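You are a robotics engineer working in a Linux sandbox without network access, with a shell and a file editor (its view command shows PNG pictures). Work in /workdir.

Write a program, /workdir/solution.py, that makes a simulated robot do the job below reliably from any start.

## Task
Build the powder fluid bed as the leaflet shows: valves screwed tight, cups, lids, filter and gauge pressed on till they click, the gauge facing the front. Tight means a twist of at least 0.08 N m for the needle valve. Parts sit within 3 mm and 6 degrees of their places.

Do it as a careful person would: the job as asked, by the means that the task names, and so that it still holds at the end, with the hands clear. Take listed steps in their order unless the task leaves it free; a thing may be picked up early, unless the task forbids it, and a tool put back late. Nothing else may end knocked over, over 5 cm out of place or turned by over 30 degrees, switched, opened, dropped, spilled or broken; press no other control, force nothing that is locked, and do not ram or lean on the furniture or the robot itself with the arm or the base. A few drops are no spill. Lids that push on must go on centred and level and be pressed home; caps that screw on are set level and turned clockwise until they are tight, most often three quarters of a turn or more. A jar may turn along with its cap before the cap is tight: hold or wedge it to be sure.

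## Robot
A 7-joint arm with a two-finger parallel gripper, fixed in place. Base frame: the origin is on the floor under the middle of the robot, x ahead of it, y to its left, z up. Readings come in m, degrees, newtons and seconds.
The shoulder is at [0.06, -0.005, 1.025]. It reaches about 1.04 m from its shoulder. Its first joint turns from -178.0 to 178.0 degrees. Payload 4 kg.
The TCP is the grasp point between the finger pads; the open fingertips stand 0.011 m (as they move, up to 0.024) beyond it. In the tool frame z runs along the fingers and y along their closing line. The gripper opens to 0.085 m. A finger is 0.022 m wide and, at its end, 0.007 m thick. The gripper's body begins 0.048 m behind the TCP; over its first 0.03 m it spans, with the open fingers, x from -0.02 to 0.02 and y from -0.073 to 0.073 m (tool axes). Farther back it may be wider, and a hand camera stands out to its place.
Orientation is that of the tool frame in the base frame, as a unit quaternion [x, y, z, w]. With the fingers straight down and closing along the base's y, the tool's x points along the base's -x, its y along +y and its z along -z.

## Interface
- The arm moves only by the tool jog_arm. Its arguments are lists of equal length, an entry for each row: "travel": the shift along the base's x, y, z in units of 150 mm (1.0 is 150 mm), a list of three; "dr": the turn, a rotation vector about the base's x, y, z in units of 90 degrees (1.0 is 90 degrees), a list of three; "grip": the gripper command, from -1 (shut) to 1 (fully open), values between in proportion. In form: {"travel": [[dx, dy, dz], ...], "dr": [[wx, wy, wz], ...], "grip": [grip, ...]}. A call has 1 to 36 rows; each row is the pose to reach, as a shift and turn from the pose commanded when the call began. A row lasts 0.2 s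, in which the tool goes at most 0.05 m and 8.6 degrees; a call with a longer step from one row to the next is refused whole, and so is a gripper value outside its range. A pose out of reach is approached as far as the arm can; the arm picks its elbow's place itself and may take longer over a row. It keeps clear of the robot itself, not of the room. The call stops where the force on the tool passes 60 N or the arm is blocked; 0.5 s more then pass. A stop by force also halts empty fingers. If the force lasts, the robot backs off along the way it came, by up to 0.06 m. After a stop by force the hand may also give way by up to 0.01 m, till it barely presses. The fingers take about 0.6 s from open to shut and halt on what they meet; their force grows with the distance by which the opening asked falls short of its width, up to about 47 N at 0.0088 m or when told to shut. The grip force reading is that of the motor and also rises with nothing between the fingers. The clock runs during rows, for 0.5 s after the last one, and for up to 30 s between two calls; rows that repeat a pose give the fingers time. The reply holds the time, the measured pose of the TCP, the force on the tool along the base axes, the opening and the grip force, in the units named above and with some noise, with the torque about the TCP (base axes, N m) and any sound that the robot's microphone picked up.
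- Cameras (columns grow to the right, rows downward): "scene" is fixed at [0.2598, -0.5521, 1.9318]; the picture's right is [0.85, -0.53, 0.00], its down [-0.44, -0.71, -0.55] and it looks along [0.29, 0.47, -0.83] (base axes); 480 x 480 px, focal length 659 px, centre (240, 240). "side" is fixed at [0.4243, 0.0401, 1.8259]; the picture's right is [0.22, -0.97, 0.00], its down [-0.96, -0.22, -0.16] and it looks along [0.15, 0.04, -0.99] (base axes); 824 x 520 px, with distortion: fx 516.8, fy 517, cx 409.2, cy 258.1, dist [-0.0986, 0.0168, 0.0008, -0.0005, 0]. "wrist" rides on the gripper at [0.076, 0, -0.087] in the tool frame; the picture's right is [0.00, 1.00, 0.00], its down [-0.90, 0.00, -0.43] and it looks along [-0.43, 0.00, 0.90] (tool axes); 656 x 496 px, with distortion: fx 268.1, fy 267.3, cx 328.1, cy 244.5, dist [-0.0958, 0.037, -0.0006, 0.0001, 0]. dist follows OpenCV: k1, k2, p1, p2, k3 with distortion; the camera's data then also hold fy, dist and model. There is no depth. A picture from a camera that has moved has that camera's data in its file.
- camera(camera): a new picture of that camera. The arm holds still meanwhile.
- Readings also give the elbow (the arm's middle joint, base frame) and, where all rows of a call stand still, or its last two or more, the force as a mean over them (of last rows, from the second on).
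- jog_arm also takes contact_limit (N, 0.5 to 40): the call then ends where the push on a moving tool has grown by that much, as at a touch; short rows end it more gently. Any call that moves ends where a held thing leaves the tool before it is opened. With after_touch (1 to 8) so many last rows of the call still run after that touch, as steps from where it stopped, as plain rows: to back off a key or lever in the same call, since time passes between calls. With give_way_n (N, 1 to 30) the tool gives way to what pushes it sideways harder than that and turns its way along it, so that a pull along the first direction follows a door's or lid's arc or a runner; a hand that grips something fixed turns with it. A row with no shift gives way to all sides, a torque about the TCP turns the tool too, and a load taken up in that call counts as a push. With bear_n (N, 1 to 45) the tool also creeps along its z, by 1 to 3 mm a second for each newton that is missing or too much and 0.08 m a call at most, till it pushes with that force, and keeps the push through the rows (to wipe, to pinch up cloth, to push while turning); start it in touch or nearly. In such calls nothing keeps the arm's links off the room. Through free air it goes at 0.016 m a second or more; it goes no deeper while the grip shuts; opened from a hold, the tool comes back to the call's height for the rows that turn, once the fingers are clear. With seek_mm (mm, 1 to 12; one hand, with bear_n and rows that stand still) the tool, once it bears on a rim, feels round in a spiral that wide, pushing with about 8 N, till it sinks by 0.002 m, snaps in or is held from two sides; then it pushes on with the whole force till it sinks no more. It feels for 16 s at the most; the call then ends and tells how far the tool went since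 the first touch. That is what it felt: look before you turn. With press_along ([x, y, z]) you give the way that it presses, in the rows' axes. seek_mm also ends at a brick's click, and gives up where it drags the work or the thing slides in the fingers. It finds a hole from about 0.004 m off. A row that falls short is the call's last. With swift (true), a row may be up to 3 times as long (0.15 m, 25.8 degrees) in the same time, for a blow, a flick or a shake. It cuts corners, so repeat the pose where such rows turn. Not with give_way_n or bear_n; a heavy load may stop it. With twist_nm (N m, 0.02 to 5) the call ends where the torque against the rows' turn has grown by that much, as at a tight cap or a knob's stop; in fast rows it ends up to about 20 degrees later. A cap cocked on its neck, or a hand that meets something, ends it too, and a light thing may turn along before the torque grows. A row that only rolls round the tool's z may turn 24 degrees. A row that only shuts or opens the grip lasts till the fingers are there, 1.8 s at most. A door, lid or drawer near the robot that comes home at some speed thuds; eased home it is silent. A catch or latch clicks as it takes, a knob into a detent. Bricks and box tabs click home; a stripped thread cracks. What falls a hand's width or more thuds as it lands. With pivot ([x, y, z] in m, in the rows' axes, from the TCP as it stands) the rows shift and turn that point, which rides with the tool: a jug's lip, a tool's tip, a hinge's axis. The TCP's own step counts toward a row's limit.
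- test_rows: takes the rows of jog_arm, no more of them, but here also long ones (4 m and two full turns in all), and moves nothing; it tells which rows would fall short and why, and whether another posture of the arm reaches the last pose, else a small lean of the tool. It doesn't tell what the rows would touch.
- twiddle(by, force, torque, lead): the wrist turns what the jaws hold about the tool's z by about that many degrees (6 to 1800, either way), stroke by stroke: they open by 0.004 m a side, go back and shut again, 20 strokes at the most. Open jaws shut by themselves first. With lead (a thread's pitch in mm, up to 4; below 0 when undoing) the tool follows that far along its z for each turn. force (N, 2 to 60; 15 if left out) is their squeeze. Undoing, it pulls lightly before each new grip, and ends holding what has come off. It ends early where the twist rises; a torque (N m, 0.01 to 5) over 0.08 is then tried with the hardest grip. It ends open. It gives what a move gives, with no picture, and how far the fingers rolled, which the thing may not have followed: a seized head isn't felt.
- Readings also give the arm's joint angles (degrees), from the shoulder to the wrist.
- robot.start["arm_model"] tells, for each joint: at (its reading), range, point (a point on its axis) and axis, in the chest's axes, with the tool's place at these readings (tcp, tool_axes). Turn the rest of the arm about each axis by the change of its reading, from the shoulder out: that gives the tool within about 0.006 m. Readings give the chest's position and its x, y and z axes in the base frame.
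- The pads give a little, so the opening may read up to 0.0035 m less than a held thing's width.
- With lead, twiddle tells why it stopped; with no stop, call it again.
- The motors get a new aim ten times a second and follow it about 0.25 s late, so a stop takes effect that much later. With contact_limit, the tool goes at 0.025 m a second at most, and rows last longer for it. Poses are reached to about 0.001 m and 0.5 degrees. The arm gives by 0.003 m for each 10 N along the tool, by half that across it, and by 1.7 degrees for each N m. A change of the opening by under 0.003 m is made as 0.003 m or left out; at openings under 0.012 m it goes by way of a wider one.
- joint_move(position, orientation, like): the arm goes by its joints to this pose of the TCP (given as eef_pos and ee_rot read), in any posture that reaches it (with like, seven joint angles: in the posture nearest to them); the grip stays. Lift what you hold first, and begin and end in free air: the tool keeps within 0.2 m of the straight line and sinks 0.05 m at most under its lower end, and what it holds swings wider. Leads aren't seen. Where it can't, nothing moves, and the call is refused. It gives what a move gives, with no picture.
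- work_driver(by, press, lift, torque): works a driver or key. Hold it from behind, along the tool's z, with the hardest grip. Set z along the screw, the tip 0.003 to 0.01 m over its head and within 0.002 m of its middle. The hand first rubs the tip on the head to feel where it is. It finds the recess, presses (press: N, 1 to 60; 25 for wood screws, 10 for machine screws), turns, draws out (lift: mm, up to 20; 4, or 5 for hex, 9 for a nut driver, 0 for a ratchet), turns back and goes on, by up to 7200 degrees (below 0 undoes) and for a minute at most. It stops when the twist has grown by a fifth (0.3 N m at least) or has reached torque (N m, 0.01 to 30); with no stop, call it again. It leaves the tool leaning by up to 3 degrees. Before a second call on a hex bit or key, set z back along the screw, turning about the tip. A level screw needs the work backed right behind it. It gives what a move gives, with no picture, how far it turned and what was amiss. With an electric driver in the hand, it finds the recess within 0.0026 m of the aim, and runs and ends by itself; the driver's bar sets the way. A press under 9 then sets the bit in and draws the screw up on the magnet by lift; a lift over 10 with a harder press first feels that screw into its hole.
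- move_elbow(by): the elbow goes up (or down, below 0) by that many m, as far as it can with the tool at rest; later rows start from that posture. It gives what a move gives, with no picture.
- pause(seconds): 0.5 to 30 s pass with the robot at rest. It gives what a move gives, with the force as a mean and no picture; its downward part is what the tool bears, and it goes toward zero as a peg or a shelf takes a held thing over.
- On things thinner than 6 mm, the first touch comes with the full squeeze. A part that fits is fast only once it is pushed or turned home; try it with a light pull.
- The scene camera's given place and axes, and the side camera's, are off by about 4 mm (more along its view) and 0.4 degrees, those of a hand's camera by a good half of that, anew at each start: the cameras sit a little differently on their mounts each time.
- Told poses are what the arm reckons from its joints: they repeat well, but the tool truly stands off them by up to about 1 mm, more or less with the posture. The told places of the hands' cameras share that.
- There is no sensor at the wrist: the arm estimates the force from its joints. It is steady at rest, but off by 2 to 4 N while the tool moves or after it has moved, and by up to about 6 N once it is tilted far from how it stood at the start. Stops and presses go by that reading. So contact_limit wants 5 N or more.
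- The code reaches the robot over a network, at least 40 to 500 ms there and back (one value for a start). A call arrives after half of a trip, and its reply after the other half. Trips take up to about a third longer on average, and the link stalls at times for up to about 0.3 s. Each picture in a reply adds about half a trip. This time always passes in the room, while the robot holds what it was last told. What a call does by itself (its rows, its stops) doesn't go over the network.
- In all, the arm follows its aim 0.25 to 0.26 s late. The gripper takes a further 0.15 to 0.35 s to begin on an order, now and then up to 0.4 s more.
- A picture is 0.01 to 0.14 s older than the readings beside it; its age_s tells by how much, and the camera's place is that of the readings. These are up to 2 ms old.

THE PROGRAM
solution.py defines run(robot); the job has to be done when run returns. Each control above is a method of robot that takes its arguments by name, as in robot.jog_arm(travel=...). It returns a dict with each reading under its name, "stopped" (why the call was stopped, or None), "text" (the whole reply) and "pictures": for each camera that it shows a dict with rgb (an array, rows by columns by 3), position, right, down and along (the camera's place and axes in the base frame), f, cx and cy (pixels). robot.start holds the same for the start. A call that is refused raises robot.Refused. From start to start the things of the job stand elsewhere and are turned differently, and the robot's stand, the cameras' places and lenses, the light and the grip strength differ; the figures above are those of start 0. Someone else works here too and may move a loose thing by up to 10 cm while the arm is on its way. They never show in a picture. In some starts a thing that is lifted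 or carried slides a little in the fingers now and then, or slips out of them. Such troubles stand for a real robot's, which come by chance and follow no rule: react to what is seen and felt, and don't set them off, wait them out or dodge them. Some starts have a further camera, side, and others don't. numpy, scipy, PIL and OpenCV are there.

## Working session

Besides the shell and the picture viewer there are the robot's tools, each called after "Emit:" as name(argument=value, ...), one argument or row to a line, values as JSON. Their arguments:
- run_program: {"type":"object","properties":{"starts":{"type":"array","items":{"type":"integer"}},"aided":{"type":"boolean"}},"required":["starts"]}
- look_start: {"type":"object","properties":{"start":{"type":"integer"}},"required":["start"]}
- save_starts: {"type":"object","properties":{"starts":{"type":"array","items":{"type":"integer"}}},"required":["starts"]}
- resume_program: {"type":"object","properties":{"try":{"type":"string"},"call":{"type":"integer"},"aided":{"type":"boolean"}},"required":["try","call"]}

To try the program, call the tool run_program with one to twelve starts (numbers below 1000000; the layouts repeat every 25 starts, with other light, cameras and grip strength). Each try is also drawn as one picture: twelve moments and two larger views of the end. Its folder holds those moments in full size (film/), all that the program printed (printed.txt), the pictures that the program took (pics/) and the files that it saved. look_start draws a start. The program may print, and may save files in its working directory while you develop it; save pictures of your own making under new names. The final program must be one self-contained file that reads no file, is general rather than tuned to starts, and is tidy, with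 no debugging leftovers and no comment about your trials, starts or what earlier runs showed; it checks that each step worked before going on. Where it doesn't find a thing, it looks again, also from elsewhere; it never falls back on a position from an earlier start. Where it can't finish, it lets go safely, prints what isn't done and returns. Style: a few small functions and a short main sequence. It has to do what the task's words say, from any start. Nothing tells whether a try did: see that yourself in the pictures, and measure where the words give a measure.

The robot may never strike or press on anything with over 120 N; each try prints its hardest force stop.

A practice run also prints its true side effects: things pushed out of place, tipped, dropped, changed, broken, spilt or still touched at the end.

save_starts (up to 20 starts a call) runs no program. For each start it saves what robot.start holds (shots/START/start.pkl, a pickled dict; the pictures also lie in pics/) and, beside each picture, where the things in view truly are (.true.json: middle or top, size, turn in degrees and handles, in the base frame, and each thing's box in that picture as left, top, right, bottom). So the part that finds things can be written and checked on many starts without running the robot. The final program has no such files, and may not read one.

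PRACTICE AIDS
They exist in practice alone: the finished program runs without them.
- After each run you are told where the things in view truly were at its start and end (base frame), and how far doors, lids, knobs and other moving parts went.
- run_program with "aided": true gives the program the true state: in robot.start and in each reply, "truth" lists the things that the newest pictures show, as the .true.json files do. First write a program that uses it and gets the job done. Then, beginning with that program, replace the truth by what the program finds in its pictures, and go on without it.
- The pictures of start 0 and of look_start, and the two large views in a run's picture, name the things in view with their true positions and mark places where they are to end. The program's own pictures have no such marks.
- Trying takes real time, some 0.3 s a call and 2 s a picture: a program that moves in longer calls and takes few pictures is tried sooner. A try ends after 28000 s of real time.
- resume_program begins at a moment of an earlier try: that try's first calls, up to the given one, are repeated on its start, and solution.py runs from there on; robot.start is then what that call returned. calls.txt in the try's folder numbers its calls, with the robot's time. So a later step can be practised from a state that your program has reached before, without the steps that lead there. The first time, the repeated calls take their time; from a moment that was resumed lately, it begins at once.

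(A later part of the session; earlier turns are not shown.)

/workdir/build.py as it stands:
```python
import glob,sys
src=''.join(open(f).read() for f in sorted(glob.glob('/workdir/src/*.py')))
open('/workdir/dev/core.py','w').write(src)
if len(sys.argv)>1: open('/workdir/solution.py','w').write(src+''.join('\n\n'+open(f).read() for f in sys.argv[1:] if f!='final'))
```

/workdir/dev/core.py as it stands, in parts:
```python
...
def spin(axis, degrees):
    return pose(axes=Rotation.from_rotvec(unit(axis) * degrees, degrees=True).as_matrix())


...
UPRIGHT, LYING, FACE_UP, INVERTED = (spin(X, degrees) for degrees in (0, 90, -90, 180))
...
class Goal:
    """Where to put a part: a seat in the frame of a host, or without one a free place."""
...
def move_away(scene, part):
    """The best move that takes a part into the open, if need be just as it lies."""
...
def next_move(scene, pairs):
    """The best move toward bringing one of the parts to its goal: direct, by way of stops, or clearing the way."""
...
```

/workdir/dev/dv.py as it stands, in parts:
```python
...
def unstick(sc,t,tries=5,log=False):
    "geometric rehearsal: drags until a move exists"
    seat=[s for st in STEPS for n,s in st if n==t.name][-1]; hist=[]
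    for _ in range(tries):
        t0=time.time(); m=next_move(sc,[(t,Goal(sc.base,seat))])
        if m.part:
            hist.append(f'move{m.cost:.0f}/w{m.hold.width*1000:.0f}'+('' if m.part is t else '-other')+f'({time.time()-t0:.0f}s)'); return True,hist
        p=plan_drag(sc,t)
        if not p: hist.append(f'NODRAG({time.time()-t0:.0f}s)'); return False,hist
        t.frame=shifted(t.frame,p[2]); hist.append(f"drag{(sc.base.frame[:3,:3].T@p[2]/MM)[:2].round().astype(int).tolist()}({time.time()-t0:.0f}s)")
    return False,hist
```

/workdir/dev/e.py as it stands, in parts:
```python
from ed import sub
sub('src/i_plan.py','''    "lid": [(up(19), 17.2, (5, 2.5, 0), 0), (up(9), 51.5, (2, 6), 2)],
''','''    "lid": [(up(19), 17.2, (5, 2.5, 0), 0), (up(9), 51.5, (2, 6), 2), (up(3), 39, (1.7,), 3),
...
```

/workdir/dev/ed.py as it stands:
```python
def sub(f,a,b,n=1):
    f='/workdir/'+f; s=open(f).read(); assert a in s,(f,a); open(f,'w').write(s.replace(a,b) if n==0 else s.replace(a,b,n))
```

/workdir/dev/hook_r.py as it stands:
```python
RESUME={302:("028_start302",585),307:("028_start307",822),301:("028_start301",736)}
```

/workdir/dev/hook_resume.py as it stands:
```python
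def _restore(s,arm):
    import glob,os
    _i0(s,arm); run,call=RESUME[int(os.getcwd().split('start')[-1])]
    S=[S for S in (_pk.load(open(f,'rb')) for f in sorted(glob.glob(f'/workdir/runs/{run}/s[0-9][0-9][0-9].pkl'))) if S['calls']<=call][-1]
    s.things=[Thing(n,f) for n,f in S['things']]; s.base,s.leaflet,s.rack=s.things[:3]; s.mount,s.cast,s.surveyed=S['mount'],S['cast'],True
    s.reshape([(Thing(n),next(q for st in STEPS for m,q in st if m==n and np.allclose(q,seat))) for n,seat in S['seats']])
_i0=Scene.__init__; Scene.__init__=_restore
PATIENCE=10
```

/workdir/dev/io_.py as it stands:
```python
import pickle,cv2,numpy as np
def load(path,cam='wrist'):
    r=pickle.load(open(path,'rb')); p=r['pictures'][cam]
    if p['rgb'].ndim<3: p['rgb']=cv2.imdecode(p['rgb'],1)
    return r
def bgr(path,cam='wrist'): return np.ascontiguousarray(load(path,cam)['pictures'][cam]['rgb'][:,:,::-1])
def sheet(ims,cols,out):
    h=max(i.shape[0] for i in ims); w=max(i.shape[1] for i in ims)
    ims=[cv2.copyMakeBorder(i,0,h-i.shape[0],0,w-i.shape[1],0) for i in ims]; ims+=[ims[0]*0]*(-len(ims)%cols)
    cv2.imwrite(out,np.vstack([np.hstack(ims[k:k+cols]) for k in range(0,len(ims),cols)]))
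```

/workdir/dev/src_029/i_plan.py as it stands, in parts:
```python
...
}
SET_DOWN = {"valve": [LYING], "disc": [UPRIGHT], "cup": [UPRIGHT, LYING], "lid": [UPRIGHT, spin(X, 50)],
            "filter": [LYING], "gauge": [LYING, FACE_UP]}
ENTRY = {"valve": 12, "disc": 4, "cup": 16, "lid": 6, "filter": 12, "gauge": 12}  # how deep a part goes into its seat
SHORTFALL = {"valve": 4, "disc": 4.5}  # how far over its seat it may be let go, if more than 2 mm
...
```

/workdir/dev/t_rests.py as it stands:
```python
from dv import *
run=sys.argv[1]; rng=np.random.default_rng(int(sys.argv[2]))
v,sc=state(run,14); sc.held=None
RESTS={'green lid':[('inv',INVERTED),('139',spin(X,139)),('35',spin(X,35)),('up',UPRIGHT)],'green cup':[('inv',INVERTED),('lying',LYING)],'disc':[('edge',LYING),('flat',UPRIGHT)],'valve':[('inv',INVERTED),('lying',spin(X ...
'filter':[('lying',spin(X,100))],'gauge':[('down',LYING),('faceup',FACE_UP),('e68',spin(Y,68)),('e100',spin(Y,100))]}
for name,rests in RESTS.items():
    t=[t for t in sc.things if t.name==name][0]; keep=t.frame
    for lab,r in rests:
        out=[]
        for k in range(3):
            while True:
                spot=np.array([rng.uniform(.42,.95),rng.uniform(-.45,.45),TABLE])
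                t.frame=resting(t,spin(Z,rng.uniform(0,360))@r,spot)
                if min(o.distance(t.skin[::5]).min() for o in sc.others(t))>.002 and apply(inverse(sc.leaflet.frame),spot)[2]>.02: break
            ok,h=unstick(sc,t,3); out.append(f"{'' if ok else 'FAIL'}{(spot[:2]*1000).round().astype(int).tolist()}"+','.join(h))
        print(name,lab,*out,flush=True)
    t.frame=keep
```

View /workdir/runs/029_start302/film.png

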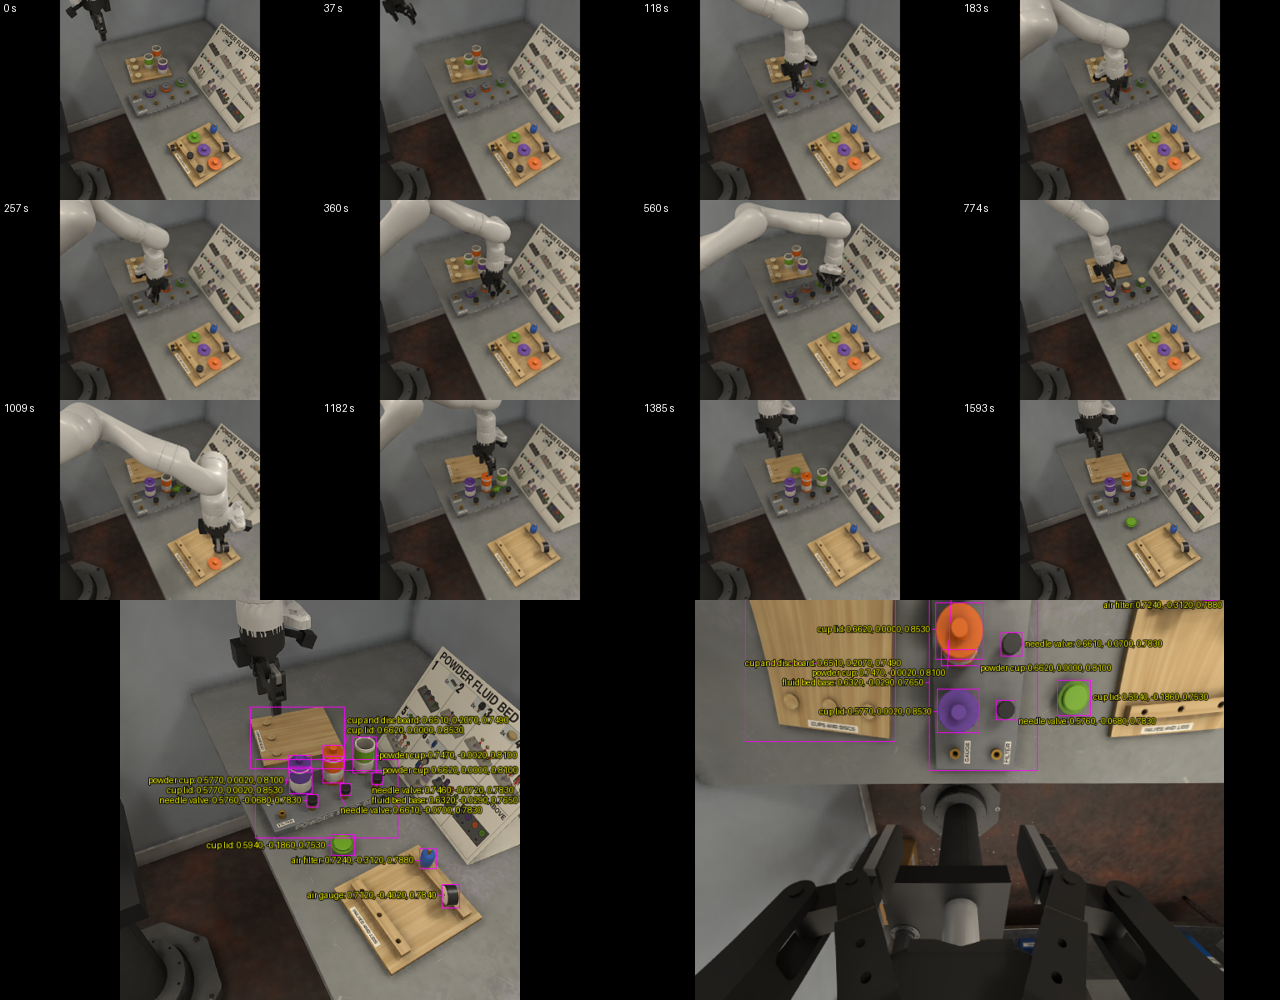

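```bash
cd /workdir
cat > dev/e1.py <<'EOF'
from ed import sub
sub('dev/dv.py','''        t0=time.time(); m=next_move(sc,[(t,Goal(sc.base,seat))])
        if m.part:
''','''        import core; away=[]; core.move_away=lambda s,p:(away.append(move_away(s,p)),away[-1])[1]
        t0=time.time(); m=next_move(sc,[(t,Goal(sc.base,seat))])
        if m.part and away:
            hist.append('AWAY'+('' if m.part is t else '-other')); m.part.frame=m.goal.frame
            if hist[-2:]==['AWAY']*2: return False,hist
            continue
        if m.part:
''')
EOF
python3 dev/e1.py
(timeout 560 python3 dev/t_rests.py 028_start300 1 > /tmp/r1.txt 2>&1 &  timeout 560 python3 dev/t_rests.py 028_start304 2 > /tmp/r2.txt 2>&1; wait); cat /tmp/r1.txt /tmp/r2.txt | grep -E "AWAY|FAIL|Error"
```

```text
green lid inv FAIL[859, -82]AWAY,AWAY FAIL[435, 228]AWAY,AWAY FAIL[595, 260]AWAY,AWAY
green lid 139 [660, -329]AWAY,move16/w52(1s) [528, -214]move12/w52(1s) [694, -346]move13/w52(1s)
disc edge [861, -394]drag[23, -51](2s),AWAY,move8/w33(0s) FAIL[507, -112]AWAY,AWAY FAIL[786, -289]drag[15, 54](1s),drag[20, 14](2s),drag[-48, 5](2s)
gauge e100 [438, -282]AWAY,move16/w20(1s) FAIL[722, -307]AWAY,AWAY [502, 9]move19/w20(1s)
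green lid inv FAIL[520, -400]AWAY,AWAY FAIL[768, 56]AWAY,AWAY FAIL[649, 152]AWAY,AWAY
green lid 139 [788, -354]AWAY,move14/w52(1s) [473, -415]move12/w52(1s) [480, -432]move16/w52(1s)
disc edge FAIL[611, 178]AWAY,AWAY [501, -98]move7/w33(1s) FAIL[524, -391]AWAY,AWAY
gauge e100 FAIL[489, -284]AWAY,AWAY [747, 131]move6/w20(0s) FAIL[753, -440]drag[29, 48](2s),drag[-16, 45](2s),drag[9, 22](2s)
```

```bash
cd /workdir; cat > dev/e1.py <<'EOF'
from ed import sub
sub('src/i_plan.py','''SET_DOWN = {"valve": [LYING], "disc": [UPRIGHT], "cup": [UPRIGHT, LYING], "lid": [UPRIGHT, spin(X, 50)],
            "filter": [LYING], "gauge": [LYING, FACE_UP]}
''','''SET_DOWN = {  # how a part may be set down; discs and lids that are let go aslant drop flat
    "valve": [LYING], "disc": [UPRIGHT, spin(X, 45), spin(X, 135)], "cup": [UPRIGHT, LYING],
    "lid": [UPRIGHT, spin(X, 50), spin(X, 68), spin(X, 139)], "filter": [LYING], "gauge": [LYING, FACE_UP],
}
''')
EOF
python3 dev/e1.py; python3 build.py; sed -i 's/^for name,rests in RESTS.items():/for name,rests in [(n,r) for n,r in RESTS.items() if len(sys.argv)<4 or n.split()[-1] in sys.argv[3]]:/' dev/t_rests.py
(timeout 560 python3 dev/t_rests.py 028_start300 1 lid,disc > /tmp/r1.txt 2>&1 &  timeout 560 python3 dev/t_rests.py 028_start304 2 lid,disc > /tmp/r2.txt 2>&1; wait); cat /tmp/r1.txt /tmp/r2.txt
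```

```text
green lid inv [859, -82]move24/w52(2s) [435, 228]move24/w52(1s) [595, 260]move24/w52(1s)
green lid 139 [660, -329]move15/w52(1s) [528, -214]move12/w52(1s) [694, -346]move13/w52(1s)
green lid 35 [832, 102]move1/w17(0s) [441, 26]move0/w17(0s) [453, 127]move1/w17(0s)
green lid up [498, 288]move0/w17(0s) [837, -278]move2/w17(0s) [521, -377]move0/w17(0s)
disc edge [565, -444]drag[-33, -46](3s),move7/w33(0s) [802, 302]move20/w33(3s) [534, 125]drag[23, -51](2s),move9/w33(1s)
disc flat FAIL[931, -315]drag[12, -46](2s),drag[-51, -23](2s),drag[-13, -46](2s) [894, -70]move8/w33(0s) [433, 156]move3/w33(0s)
green lid inv [520, -400]move24/w52(3s) [768, 56]move24/w52(2s) [649, 152]move24/w52(3s)
green lid 139 [788, -354]move27/w52(3s) [473, -415]move12/w52(1s) [480, -432]move14/w52(1s)
green lid 35 [473, -44]move0/w17(0s) [785, 50]move2/w17(0s) [427, -183]move0/w17(0s)
green lid up [446, -99]move0/w17(0s) [697, -444]move1/w17(0s) [531, -54]move0/w17(0s)
disc edge [718, 244]move10/w33(0s) [518, -39]move9/w33(0s) [448, 429]move10/w33(1s)
disc flat [466, -221]move3/w33(0s) [716, 192]move3/w33(0s) [422, 366]move3/w33(0s)
```

```bash
cd /workdir; tail -2 runs/029_start302/calls.txt; echo 'RESUME={302:("029_start302",9999),307:("028_start307",822),301:("028_start301",736)}' > dev/hook_r.py; python3 build.py dev/hook.py dev/hook2.py dev/hook_r.py dev/hook_resume.py
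```

```text
820 1591.6 s jog_arm
821 1592.6 s joint_move
```

Emit:
resume_program(
  try="029_start302",
  call=821,
  aided=true,
)

```text
start 302: the program ran to its end; ended at 1822 s after 112 calls; force stops 0; side effects: none; picture: runs/030_start302/film.png
truly, at the start (base frame, m): fluid bed base middle [0.632, -0.028, 0.765], turned -1.0 degrees; porous disc middle [0.594, 0.283, 0.763], turned -9.0 degrees; porous disc middle [0.584, 0.218, 0.763], turned -9.0 degrees; porous disc middle [0.574, 0.152, 0.763], turned -9.0 degrees; powder cup middle [0.709, 0.138, 0.788], turned -99.0 degrees; cup lid middle [0.65, -0.363, 0.765], turned -85.0 degrees; needle valve middle [0.549, -0.308, 0.767], turned -127.0 degrees; powder cup middle [0.727, 0.256, 0.788], turned -99.0 degrees; cup lid middle [0.655, -0.429, 0.765], turned -85.0 degrees; needle valve middle [0.58, -0.369, 0.772], turned -85.0 degrees; powder cup middle [0.659, 0.206, 0.788], turned -99.0 degrees; cup lid middle [0.644, -0.297, 0.765], turned -85.0 degrees; needle valve middle [0.585, -0.429, 0.772], turned -85.0 degrees; air gauge middle [0.712, -0.402, 0.784], turned -111.0 degrees; air filter middle [0.724, -0.312, 0.788], turned -85.0 degrees; cup and disc board middle [0.651, 0.207, 0.749], turned -99.0 degrees
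truly, at the end (base frame, m): fluid bed base middle [0.633, -0.029, 0.765], turned -1.0 degrees; porous disc middle [0.749, -0.001, 0.791], turned -35.0 degrees; porous disc middle [0.579, 0.002, 0.791], turned -35.0 degrees; porous disc middle [0.663, 0.0, 0.791], turned -27.0 degrees; powder cup middle [0.579, 0.002, 0.81], turned -121.0 degrees; cup lid middle [0.579, 0.002, 0.853], turned -70.0 degrees; needle valve middle [0.747, -0.072, 0.783], turned -141.0 degrees; powder cup middle [0.664, 0.0, 0.81], turned -113.0 degrees; cup lid middle [0.664, 0.0, 0.853], turned -73.0 degrees; needle valve middle [0.577, -0.068, 0.783], turned -45.0 degrees; powder cup middle [0.749, -0.002, 0.81], turned -117.0 degrees; cup lid middle [0.749, -0.002, 0.853], turned 114.0 degrees; needle valve middle [0.662, -0.07, 0.783], turned -41.0 degrees; air gauge middle [0.506, 0.008, 0.799], turned -2.0 degrees; air filter middle [0.505, -0.062, 0.8], turned -53.0 degrees; cup and disc board middle [0.651, 0.207, 0.749], turned -99.0 degrees
The fluid bed is built.
cpu 29 calls 112 t 1821.4
```

```bash
cd /workdir; grep -E "PLAN|DRAG|RECOVER|SEARCH|TAKE|LOWER|ATTACH|track" runs/030_start302/log.txt | cut -c1-170 | head -40; python3 build.py final; python3 -c "import ast;ast.parse(open('solution.py').read())"; awk 'length>120' solution.py | wc -l; rm -rf dev/src_029; cp -r src dev/src_031
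```

```text
PLAN 1.7s cost 16.4 green lid [594.5, -184.8, 756.6] pitch 113 w52 open 68 holdcost 5.5 -> None [586.0, -194.0, 761.0] tilt 68
   track leaflet [893.0, -133.6, 873.0] moved 2.8 agr [0.75, 0.7, 0.61] 
TAKE True
   track leaflet [895.0, -135.2, 873.0] moved 5.1 agr [0.78, 0.74, 0.61] 
LOWER green lid True gap [-1.0, -0.0, 1.6] lean 45 roll 92
   track green lid [594.0, -185.0, 767.6] moved inf agr [0.29, 0.11, 1.0] 
SEARCH 2s False doubt ['green lid [575.0, -217.2, 752.7]', 'green lid [575.0, -217.2, 752.8]']
SEARCH 3s [575.0, -217.0, 753.0] doubt []
PLAN 0.0s cost 0.1 green lid [575.1, -217.2, 752.7] pitch 7 w17 open 33 holdcost 0.0 -> base [748.0, -0.0, 841.0] tilt 0
TAKE True
LOWER green lid True gap [0.4, 0.1, -0.6] lean 8 roll 1
ATTACH green lid
PLAN 2.1s cost 0.3 filter [724.9, -310.6, 787.9] pitch 15 w28 open 44 holdcost 0.1 -> base [504.0, -61.0, 767.0] tilt 0
TAKE True
LOWER filter True gap [2.4, 0.3, 2.8] lean 15 roll -10
ATTACH filter
PLAN 0.1s cost 6.4 gauge [712.5, -400.9, 784.2] pitch 33 w39 open 55 holdcost 4.6 -> base [505.0, 9.0, 766.0] tilt 0
TAKE True
   track leaflet [898.9, -134.4, 873.0] moved 2.8 agr [1.0, 0.8, 0.57] 
LOWER gauge True gap [1.5, -0.7, -2.1] lean 32 roll -105
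ATTACH gauge
CPU 29 {'sits_at': 0, 'next_move': 4, 'track': 8, 'look': 17, 'take': 5, 'measure_hold': 4, 'lower': 0, 'identify': 4, 'attach': 0, 'press_home': 1} rss 244
0
```

Emit:
run_program(
  starts=[1000,1001,1002,1003,1004,1005],
)

```text
start 1000: the program ran to its end; ended at 1276 s after 599 calls; force stops 0; side effects: none; picture: runs/031_start1000/film.png
truly, at the start (base frame, m): fluid bed base middle [0.671, 0.112, 0.765], turned -144.0 degrees; porous disc middle [0.574, 0.482, 0.763], turned 27.0 degrees; porous disc middle [0.604, 0.423, 0.763], turned 27.0 degrees; porous disc middle [0.633, 0.364, 0.763], turned 27.0 degrees; powder cup middle [0.752, 0.43, 0.788], turned -63.0 degrees; cup lid middle [0.673, -0.188, 0.765], turned -78.0 degrees; needle valve middle [0.592, -0.144, 0.772], turned -78.0 degrees; powder cup middle [0.699, 0.537, 0.788], turned -63.0 degrees; cup lid middle [0.704, -0.252, 0.765], turned -164.0 degrees; needle valve middle [0.604, -0.203, 0.772], turned -78.0 degrees; powder cup middle [0.672, 0.457, 0.788], turned -63.0 degrees; cup lid middle [0.659, -0.124, 0.765], turned -78.0 degrees; needle valve middle [0.617, -0.262, 0.772], turned -78.0 degrees; air gauge middle [0.758, -0.216, 0.787], turned -78.0 degrees; air filter middle [0.717, -0.153, 0.766], turned -168.0 degrees; valve and lid board middle [0.671, -0.189, 0.753], turned -78.0 degrees
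truly, at the end (base frame, m): fluid bed base middle [0.672, 0.111, 0.765], turned -144.0 degrees; porous disc middle [0.596, 0.019, 0.791], turned -1.0 degrees; porous disc middle [0.665, 0.07, 0.791], turned 11.0 degrees; porous disc middle [0.734, 0.119, 0.791], turned 2.0 degrees; powder cup middle [0.734, 0.119, 0.81], turned -78.0 degrees; cup lid middle [0.734, 0.119, 0.853], turned -60.0 degrees; needle valve middle [0.693, 0.176, 0.783], turned -34.0 degrees; powder cup middle [0.665, 0.07, 0.81], turned -86.0 degrees; cup lid middle [0.665, 0.07, 0.853], turned -134.0 degrees; needle valve middle [0.624, 0.126, 0.783], turned -49.0 degrees; powder cup middle [0.596, 0.02, 0.81], turned -91.0 degrees; cup lid middle [0.596, 0.02, 0.853], turned -56.0 degrees; needle valve middle [0.555, 0.077, 0.783], turned -45.0 degrees; air gauge middle [0.796, 0.158, 0.799], turned -145.0 degrees; air filter middle [0.755, 0.215, 0.8], turned 120.0 degrees; valve and lid board middle [0.671, -0.189, 0.753], turned -78.0 degrees
The fluid bed is built.

start 1001: the program ran to its end; ended at 1112 s after 589 calls; force stops 0; side effects: none; picture: runs/031_start1001/film.png
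truly, at the start (base frame, m): fluid bed base middle [0.696, -0.05, 0.765], turned -95.0 degrees; porous disc middle [0.527, 0.303, 0.763], turned 16.0 degrees; porous disc middle [0.545, 0.24, 0.763], turned 16.0 degrees; porous disc middle [0.563, 0.177, 0.763], turned 16.0 degrees; powder cup middle [0.692, 0.22, 0.788], turned -74.0 degrees; cup lid middle [0.599, -0.39, 0.765], turned -87.0 degrees; needle valve middle [0.527, -0.334, 0.772], turned -87.0 degrees; powder cup middle [0.659, 0.335, 0.788], turned -74.0 degrees; cup lid middle [0.602, -0.456, 0.765], turned -87.0 degrees; needle valve middle [0.529, -0.394, 0.772], turned -87.0 degrees; powder cup middle [0.598, 0.279, 0.777], turned -178.0 degrees; cup lid middle [0.596, -0.324, 0.765], turned -87.0 degrees; needle valve middle [0.532, -0.454, 0.772], turned -87.0 degrees; air gauge middle [0.679, -0.431, 0.787], turned -87.0 degrees; air filter middle [0.675, -0.342, 0.788], turned -87.0 degrees; valve and lid board middle [0.597, -0.39, 0.753], turned -87.0 degrees
truly, at the end (base frame, m): fluid bed base middle [0.696, -0.052, 0.765], turned -95.0 degrees; porous disc middle [0.73, 0.001, 0.791], turned -2.0 degrees; porous disc middle [0.716, -0.17, 0.791], turned -32.0 degrees; porous disc middle [0.724, -0.084, 0.791], turned 0.0 degrees; powder cup middle [0.73, 0.0, 0.81], turned -108.0 degrees; cup lid middle [0.73, 0.0, 0.853], turned -58.0 degrees; needle valve middle [0.653, -0.079, 0.783], turned -47.0 degrees; powder cup middle [0.723, -0.084, 0.81], turned -106.0 degrees; cup lid middle [0.723, -0.084, 0.853], turned -49.0 degrees; needle valve middle [0.66, 0.006, 0.783], turned -70.0 degrees; powder cup middle [0.716, -0.169, 0.81], turned -133.0 degrees; cup lid middle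 [0.716, -0.169, 0.853], turned -81.0 degrees; needle valve middle [0.647, -0.164, 0.783], turned -63.0 degrees; air gauge middle [0.741, 0.073, 0.799], turned -95.0 degrees; air filter middle [0.671, 0.078, 0.8], turned -39.0 degrees; cup and disc board middle [0.61, 0.259, 0.749], turned -74.0 degrees
Trying again: the arm was stopped on its way.
The fluid bed is built.

start 1002: the program ran to its end; ended at 1206 s after 581 calls; force stops 0; side effects: none; picture: runs/031_start1002/film.png
truly, at the start (base frame, m): fluid bed base middle [0.632, -0.028, 0.765], turned -1.0 degrees; porous disc middle [0.594, 0.283, 0.763], turned -9.0 degrees; porous disc middle [0.584, 0.218, 0.763], turned -9.0 degrees; porous disc middle [0.574, 0.152, 0.763], turned -9.0 degrees; powder cup middle [0.709, 0.138, 0.788], turned -99.0 degrees; cup lid middle [0.65, -0.363, 0.765], turned -85.0 degrees; needle valve middle [0.549, -0.308, 0.767], turned -127.0 degrees; powder cup middle [0.727, 0.256, 0.788], turned -99.0 degrees; cup lid middle [0.655, -0.429, 0.765], turned -85.0 degrees; needle valve middle [0.58, -0.369, 0.772], turned -85.0 degrees; powder cup middle [0.659, 0.206, 0.788], turned -99.0 degrees; cup lid middle [0.644, -0.297, 0.765], turned -85.0 degrees; needle valve middle [0.585, -0.429, 0.772], turned -85.0 degrees; air gauge middle [0.712, -0.402, 0.784], turned -111.0 degrees; air filter middle [0.724, -0.312, 0.788], turned -85.0 degrees; cup and disc board middle [0.651, 0.207, 0.749], turned -99.0 degrees
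truly, at the end (base frame, m): fluid bed base middle [0.632, -0.029, 0.765], turned -1.0 degrees; porous disc middle [0.748, -0.001, 0.791], turned -35.0 degrees; porous disc middle [0.577, 0.001, 0.791], turned -35.0 degrees; porous disc middle [0.663, 0.0, 0.791], turned -28.0 degrees; powder cup middle [0.577, 0.002, 0.81], turned -122.0 degrees; cup lid middle [0.577, 0.002, 0.853], turned -64.0 degrees; needle valve middle [0.746, -0.071, 0.783], turned -143.0 degrees; powder cup middle [0.662, 0.0, 0.81], turned -108.0 degrees; cup lid middle [0.662, 0.0, 0.853], turned -61.0 degrees; needle valve middle [0.576, -0.068, 0.783], turned -58.0 degrees; powder cup middle [0.747, -0.001, 0.81], turned -116.0 degrees; cup lid middle [0.747, -0.001, 0.853], turned -51.0 degrees; needle valve middle [0.661, -0.07, 0.783], turned -41.0 degrees; air gauge middle [0.505, 0.008, 0.799], turned -1.0 degrees; air filter middle [0.503, -0.062, 0.8], turned -64.0 degrees; cup and disc board middle [0.651, 0.207, 0.749], turned -99.0 degrees
The fluid bed is built.

start 1003: the program ran to its end; ended at 1246 s after 651 calls; force stops 0; side effects: none; picture: runs/031_start1003/film.png
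truly, at the start (base frame, m): fluid bed base middle [0.678, 0.074, 0.765], turned 149.0 degrees; porous disc middle [0.571, 0.412, 0.763], turned 11.0 degrees; porous disc middle [0.583, 0.348, 0.763], turned 11.0 degrees; porous disc middle [0.596, 0.283, 0.763], turned 11.0 degrees; powder cup middle [0.742, 0.333, 0.777], turned 92.0 degrees; cup lid middle [0.649, -0.279, 0.765], turned -95.0 degrees; needle valve middle [0.584, -0.213, 0.772], turned -95.0 degrees; powder cup middle [0.729, 0.414, 0.777], turned -53.0 degrees; cup lid middle [0.642, -0.345, 0.765], turned -95.0 degrees; needle valve middle [0.579, -0.272, 0.772], turned -95.0 degrees; powder cup middle [0.658, 0.362, 0.788], turned -79.0 degrees; cup lid middle [0.655, -0.213, 0.765], turned -95.0 degrees; needle valve middle [0.573, -0.332, 0.772], turned -95.0 degrees; air gauge middle [0.722, -0.331, 0.787], turned -95.0 degrees; air filter middle [0.73, -0.241, 0.788], turned -95.0 degrees
truly, at the end (base frame, m): fluid bed base middle [0.679, 0.075, 0.765], turned 148.0 degrees; porous disc middle [0.566, 0.11, 0.791], turned -40.0 degrees; porous disc middle [0.638, 0.065, 0.791], turned -20.0 degrees; porous disc middle [0.71, 0.02, 0.791], turned -6.0 degrees; powder cup middle [0.71, 0.02, 0.81], turned 110.0 degrees; cup lid middle [0.71, 0.02, 0.853], turned -67.0 degrees; needle valve middle [0.602, 0.169, 0.783], turned -83.0 degrees; powder cup middle [0.638, 0.065, 0.81], turned 91.0 degrees; cup lid middle [0.638, 0.065, 0.853], turned -63.0 degrees; needle valve middle [0.747, 0.08, 0.783], turned -57.0 degrees; powder cup middle [0.565, 0.109, 0.81], turned -92.0 degrees; cup lid middle [0.565, 0.109, 0.853], turned -73.0 degrees; needle valve middle [0.674, 0.124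, 0.783], turned -57.0 degrees; air gauge middle [0.769, -0.022, 0.799], turned 147.0 degrees; air filter middle [0.806, 0.037, 0.8], turned -73.0 degrees; valve and lid board middle [0.646, -0.279, 0.753], turned -95.0 degrees
The fluid bed is built.

start 1004: the program ran to its end; ended at 1085 s after 566 calls; force stops 0; side effects: none; picture: runs/031_start1004/film.png
truly, at the start (base frame, m): fluid bed base middle [0.62, 0.042, 0.765], turned -39.0 degrees; porous disc middle [0.565, 0.43, 0.763], turned 4.0 degrees; porous disc middle [0.569, 0.364, 0.763], turned 4.0 degrees; porous disc middle [0.573, 0.298, 0.763], turned 4.0 degrees; powder cup middle [0.708, 0.312, 0.788], turned -86.0 degrees; cup lid middle [0.645, -0.259, 0.765], turned -104.0 degrees; needle valve middle [0.592, -0.184, 0.772], turned -104.0 degrees; powder cup middle [0.701, 0.432, 0.788], turned -86.0 degrees; cup lid middle [0.629, -0.323, 0.765], turned -104.0 degrees; needle valve middle [0.577, -0.242, 0.772], turned -104.0 degrees; powder cup middle [0.645, 0.369, 0.788], turned -86.0 degrees; cup lid middle [0.661, -0.195, 0.765], turned -104.0 degrees; needle valve middle [0.563, -0.3, 0.772], turned -104.0 degrees; air gauge middle [0.796, -0.261, 0.75], turned 87.0 degrees; air filter middle [0.732, -0.234, 0.788], turned -104.0 degrees
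truly, at the end (base frame, m): fluid bed base middle [0.619, 0.04, 0.765], turned -39.0 degrees; porous disc middle [0.728, -0.008, 0.791], turned -30.0 degrees; porous disc middle [0.66, 0.045, 0.791], turned -28.0 degrees; porous disc middle [0.594, 0.098, 0.791], turned -29.0 degrees; powder cup middle [0.594, 0.098, 0.81], turned -108.0 degrees; cup lid middle [0.594, 0.098, 0.853], turned -69.0 degrees; needle valve middle [0.617, -0.01, 0.783], turned -82.0 degrees; powder cup middle [0.661, 0.045, 0.81], turned -118.0 degrees; cup lid middle [0.661, 0.045, 0.853], turned -74.0 degrees; needle valve middle [0.551, 0.043, 0.783], turned -85.0 degrees; powder cup middle [0.727, -0.008, 0.81], turned -129.0 degrees; cup lid middle [0.727, -0.008, 0.853], turned -79.0 degrees; needle valve middle [0.684, -0.063, 0.783], turned -73.0 degrees; air gauge middle [0.541, 0.147, 0.799], turned -35.0 degrees; air filter middle [0.497, 0.093, 0.8], turned -90.0 degrees; valve and lid board middle [0.643, -0.258, 0.753], turned -104.0 degrees
The fluid bed is built.

start 1005: the program ran to its end; ended at 1197 s after 571 calls; force stops 0; side effects: none; picture: runs/031_start1005/film.png
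truly, at the start (base frame, m): fluid bed base middle [0.568, -0.08, 0.765], turned -35.0 degrees; porous disc middle [0.471, 0.288, 0.763], turned 13.0 degrees; porous disc middle [0.485, 0.224, 0.763], turned 13.0 degrees; porous disc middle [0.5, 0.159, 0.763], turned 13.0 degrees; powder cup middle [0.631, 0.195, 0.788], turned -77.0 degrees; cup lid middle [0.565, -0.368, 0.765], turned -101.0 degrees; needle valve middle [0.508, -0.295, 0.772], turned -101.0 degrees; powder cup middle [0.605, 0.312, 0.788], turned -77.0 degrees; cup lid middle [0.552, -0.432, 0.765], turned -101.0 degrees; needle valve middle [0.497, -0.354, 0.772], turned -101.0 degrees; powder cup middle [0.538, 0.263, 0.777], turned 115.0 degrees; cup lid middle [0.578, -0.303, 0.765], turned -101.0 degrees; needle valve middle [0.485, -0.413, 0.772], turned -101.0 degrees; air gauge middle [0.633, -0.427, 0.787], turned -101.0 degrees; air filter middle [0.651, -0.339, 0.788], turned -101.0 degrees; valve and lid board middle [0.563, -0.367, 0.753], turned -101.0 degrees
truly, at the end (base frame, m): fluid bed base middle [0.567, -0.082, 0.765], turned -35.0 degrees; porous disc middle [0.678, -0.124, 0.791], turned -17.0 degrees; porous disc middle [0.54, -0.025, 0.791], turned -17.0 degrees; porous disc middle [0.609, -0.075, 0.791], turned 8.0 degrees; powder cup middle [0.54, -0.026, 0.81], turned -99.0 degrees; cup lid middle [0.54, -0.026, 0.853], turned -77.0 degrees; needle valve middle [0.499, -0.083, 0.783], turned -73.0 degrees; powder cup middle [0.609, -0.075, 0.81], turned -110.0 degrees; cup lid middle [0.609, -0.075, 0.853], turned -73.0 degrees; needle valve middle [0.638, -0.181, 0.783], turned -88.0 degrees; powder cup middle [0.679, -0.124, 0.81], turned -118.0 degrees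; cup lid middle [0.679, -0.124, 0.853], turned -81.0 degrees; needle valve middle [0.569, -0.132, 0.783], turned -77.0 degrees; air gauge middle [0.483, 0.021, 0.799], turned -35.0 degrees; air filter middle [0.443, -0.036, 0.8], turned -80.0 degrees; cup and disc board middle [0.552, 0.239, 0.749], turned -77.0 degrees
The fluid bed is built.
```

```bash
cd /workdir; ls runs/031_start1001 runs/031_start1001/pics | head -20; cat runs/031_start1001/printed.txt; grep -n joint_move runs/031_start1001/calls.txt; cat > dev/t_face.py <<'EOF'
import glob,pickle
for run in sorted(glob.glob('/workdir/runs/0[123]*_start*')):
    g=b=None
    for f in sorted(glob.glob(run+'/p[0-9][0-9][0-9].pkl'))[::-1][:4]:
        for t in pickle.load(open(f,'rb')).get('truth') or []:
            if t['name']=='air gauge' and g is None: g=t
            if t['name']=='fluid bed base' and b is None: b=t
    if g and b and abs(g['centre'][2]-.799)<.003:
        k=[k for k in g if 'turn' in k or 'yaw' in k][0]
        plan=[l for l in open(run+'/log.txt') if l.startswith('PLAN') and 'gauge' in l]
        print(run[14:],round((g[k]-b[k]+180)%360-180,1),len(plan),plan[-1].split(']')[1][:45] if plan else '')
EOF
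python3 dev/t_face.py
```

```text
runs/031_start1001:
calls.txt
film
film.png
pics
printed.txt
solution.py

runs/031_start1001/pics:
000_scene.json
000_scene.png
000_side.json
000_side.png
000_wrist.json
000_wrist.png
004_wrist.json
004_wrist.png
007_wrist.json
007_wrist.png
009_wrist.json
Trying again: the arm was stopped on its way.
The fluid bed is built.
1:1 8.0 s joint_move
474:474 913.5 s joint_move
589:589 1111.7 s joint_move
014_start25 -1.0 1  pitch 60 w39 open 55 holdcost 2.4 -> base [7
014_start27 0.0 1  pitch 37 w39 open 55 holdcost 2.7 -> base [5
014_start29 0.0 3  pitch 0 w20 open 36 holdcost 0.0 -> base [54
015_start53 -1.0 2  pitch 15 w20 open 36 holdcost 2.1 -> base [7
015_start55 1.0 1  pitch 23 w20 open 36 holdcost 2.1 -> base [4
015_start58 1.0 1  pitch 0 w20 open 36 holdcost 2.0 -> base [71
015_start59 1.0 1  pitch 38 w20 open 36 holdcost 2.4 -> base [5
015_start60 0.0 4  pitch 15 w20 open 36 holdcost 2.1 -> base [8
016_start62 1.0 1  pitch 33 w39 open 55 holdcost 4.6 -> base [7
016_start63 0.0 1  pitch 33 w39 open 55 holdcost 4.6 -> base [5
016_start64 0.0 2  pitch 15 w20 open 36 holdcost 2.1 -> base [7
016_start65 0.0 1  pitch 41 w39 open 55 holdcost 4.8 -> base [8
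016_start66 0.0 1  pitch 7 w20 open 36 holdcost 2.0 -> base [64
016_start67 1.0 1  pitch 8 w20 open 36 holdcost 2.0 -> base [70
020_start69 3.0 1  pitch 52 w39 open 55 holdcost 5.7 -> base [6
020_start70 0.0 1  pitch 52 w39 open 55 holdcost 4.2 -> base [7
020_start71 0.0 1  pitch 8 w20 open 36 holdcost 2.0 -> base [63
020_start72 1.0 1  pitch 23 w20 open 36 holdcost 2.1 -> base [5
020_start73 0.0 1  pitch 60 w39 open 55 holdcost 4.4 -> base [7
020_start74 1.0 1  pitch 52 w39 open 55 holdcost 4.2 -> base [8
021_start75 1.0 1  pitch 60 w39 open 55 holdcost 4.4 -> base [7
021_start76 -1.0 1  pitch 33 w39 open 55 holdcost 4.6 -> base [7
021_start77 0.0 1  pitch 37 w39 open 55 holdcost 4.7 -> base [5
021_start79 -1.0 2  pitch 47 w39 open 55 holdcost 5.5 -> base [5
021_start81 0.0 1  pitch 0 w20 open 36 holdcost 2.0 -> base [70
021_start82 0.0 1  pitch 33 w39 open 55 holdcost 4.6 -> base [7
021_start93 0.0 1  pitch 0 w20 open 36 holdcost 2.0 -> base [69
027_start209 1.0 1  pitch 38 w20 open 36 holdcost 2.4 -> base [5
027_start224 1.0 1  pitch 52 w39 open 55 holdcost 4.2 -> base [8
027_start238 0.0 1  pitch 33 w39 open 55 holdcost 4.6 -> base [5
027_start253 0.0 2  pitch 15 w20 open 36 holdcost 2.1 -> base [7
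027_start257 0.0 1  pitch 33 w39 open 55 holdcost 4.6 -> base [7
028_start300 -1.0 1  pitch 60 w39 open 55 holdcost 4.4 -> base [7
028_start306 0.0 1  pitch 0 w20 open 36 holdcost 2.0 -> base [70
030_start302 -1.0 1  pitch 33 w39 open 55 holdcost 4.6 -> base [5
```

View /workdir/runs/031_start1001/film.png

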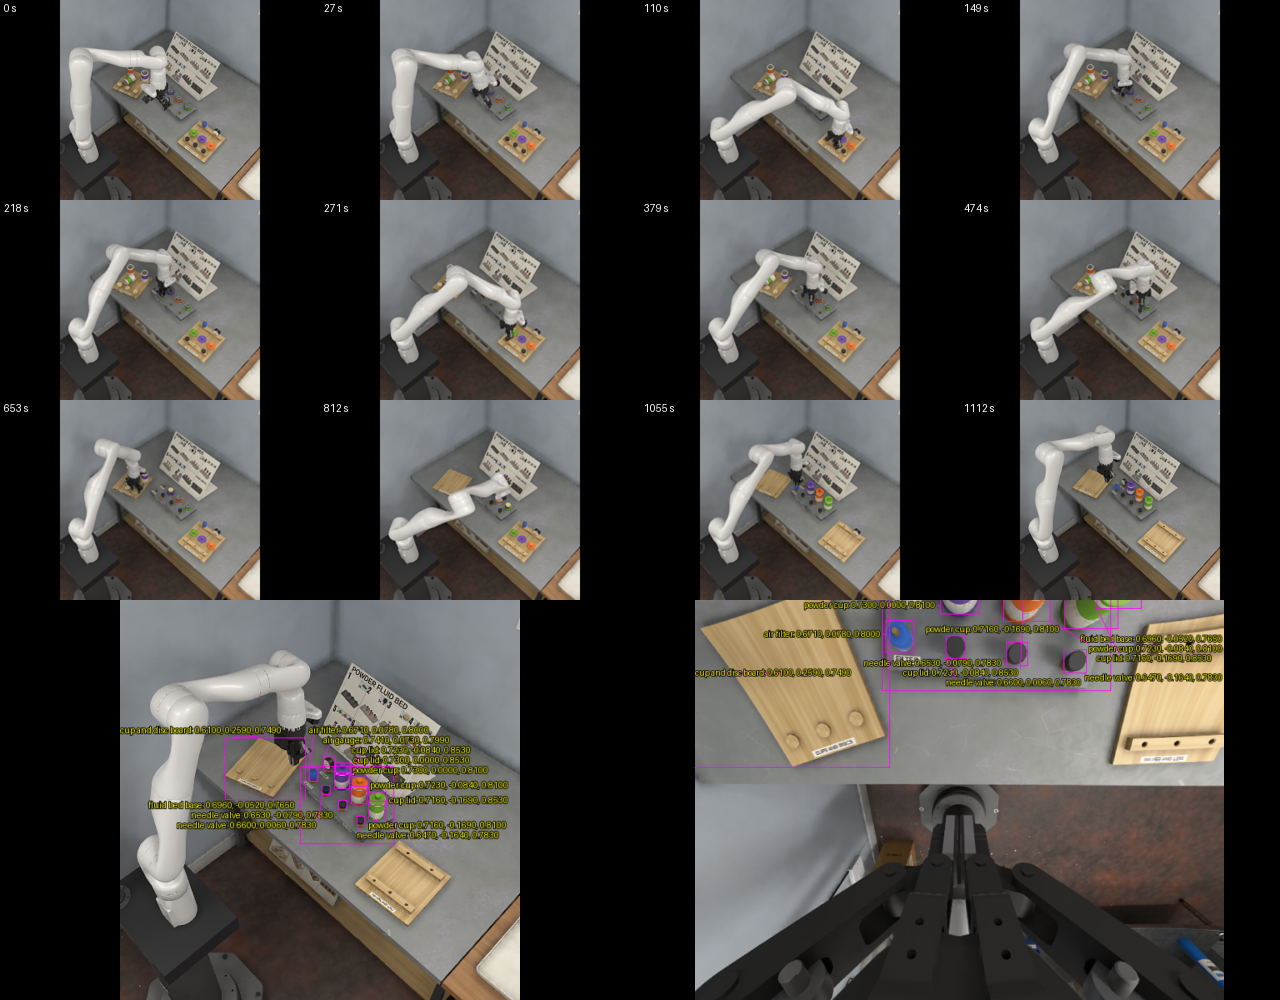

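```bash
cd /workdir; cat > dev/sheet.py <<'EOF'
import sys,glob,cv2,numpy as np
run,a,b=sys.argv[1],int(sys.argv[2]),int(sys.argv[3]); out=sys.argv[4] if len(sys.argv)>4 else 'a'
fs=[f for f in sorted(glob.glob(f'/workdir/runs/{run}/pics/*_wrist.png')) if a<=int(f.split('/')[-1].split('_')[0])<=b][:9]
ims=[cv2.putText(cv2.resize(cv2.imread(f),(492,372),interpolation=cv2.INTER_AREA),f.split('/')[-1][:4],(5,20),0,.7,(0,255,255),2) for f in fs]
while len(ims)%3: ims.append(ims[0]*0)
cv2.imwrite(f'/workdir/v/{out}.png',np.vstack([np.hstack(ims[i:i+3]) for i in range(0,len(ims),3)])); print(len(fs))
EOF
python3 dev/sheet.py 031_start1001 460 492 a; python3 dev/sheet.py 031_start1004 525 566 b; sed -n 460,476p runs/031_start1001/calls.txt | tr '\n' ';'
```

```text
7
9
460 888.2 s jog_arm;461 891.8 s jog_arm;462 891.8 s camera;463 894.1 s jog_arm;464 894.1 s camera;465 895.5 s jog_arm;466 897.9 s jog_arm;467 899.2 s jog_arm;468 900.8 s jog_arm;469 902.8 s jog_arm;470 904.3 s jog_arm;471 905.7 s jog_arm;472 907.2 s jog_arm;473 910.3 s jog_arm;474 913.5 s joint_move;475 916.5 s jog_arm;476 916.6 s camera;
```

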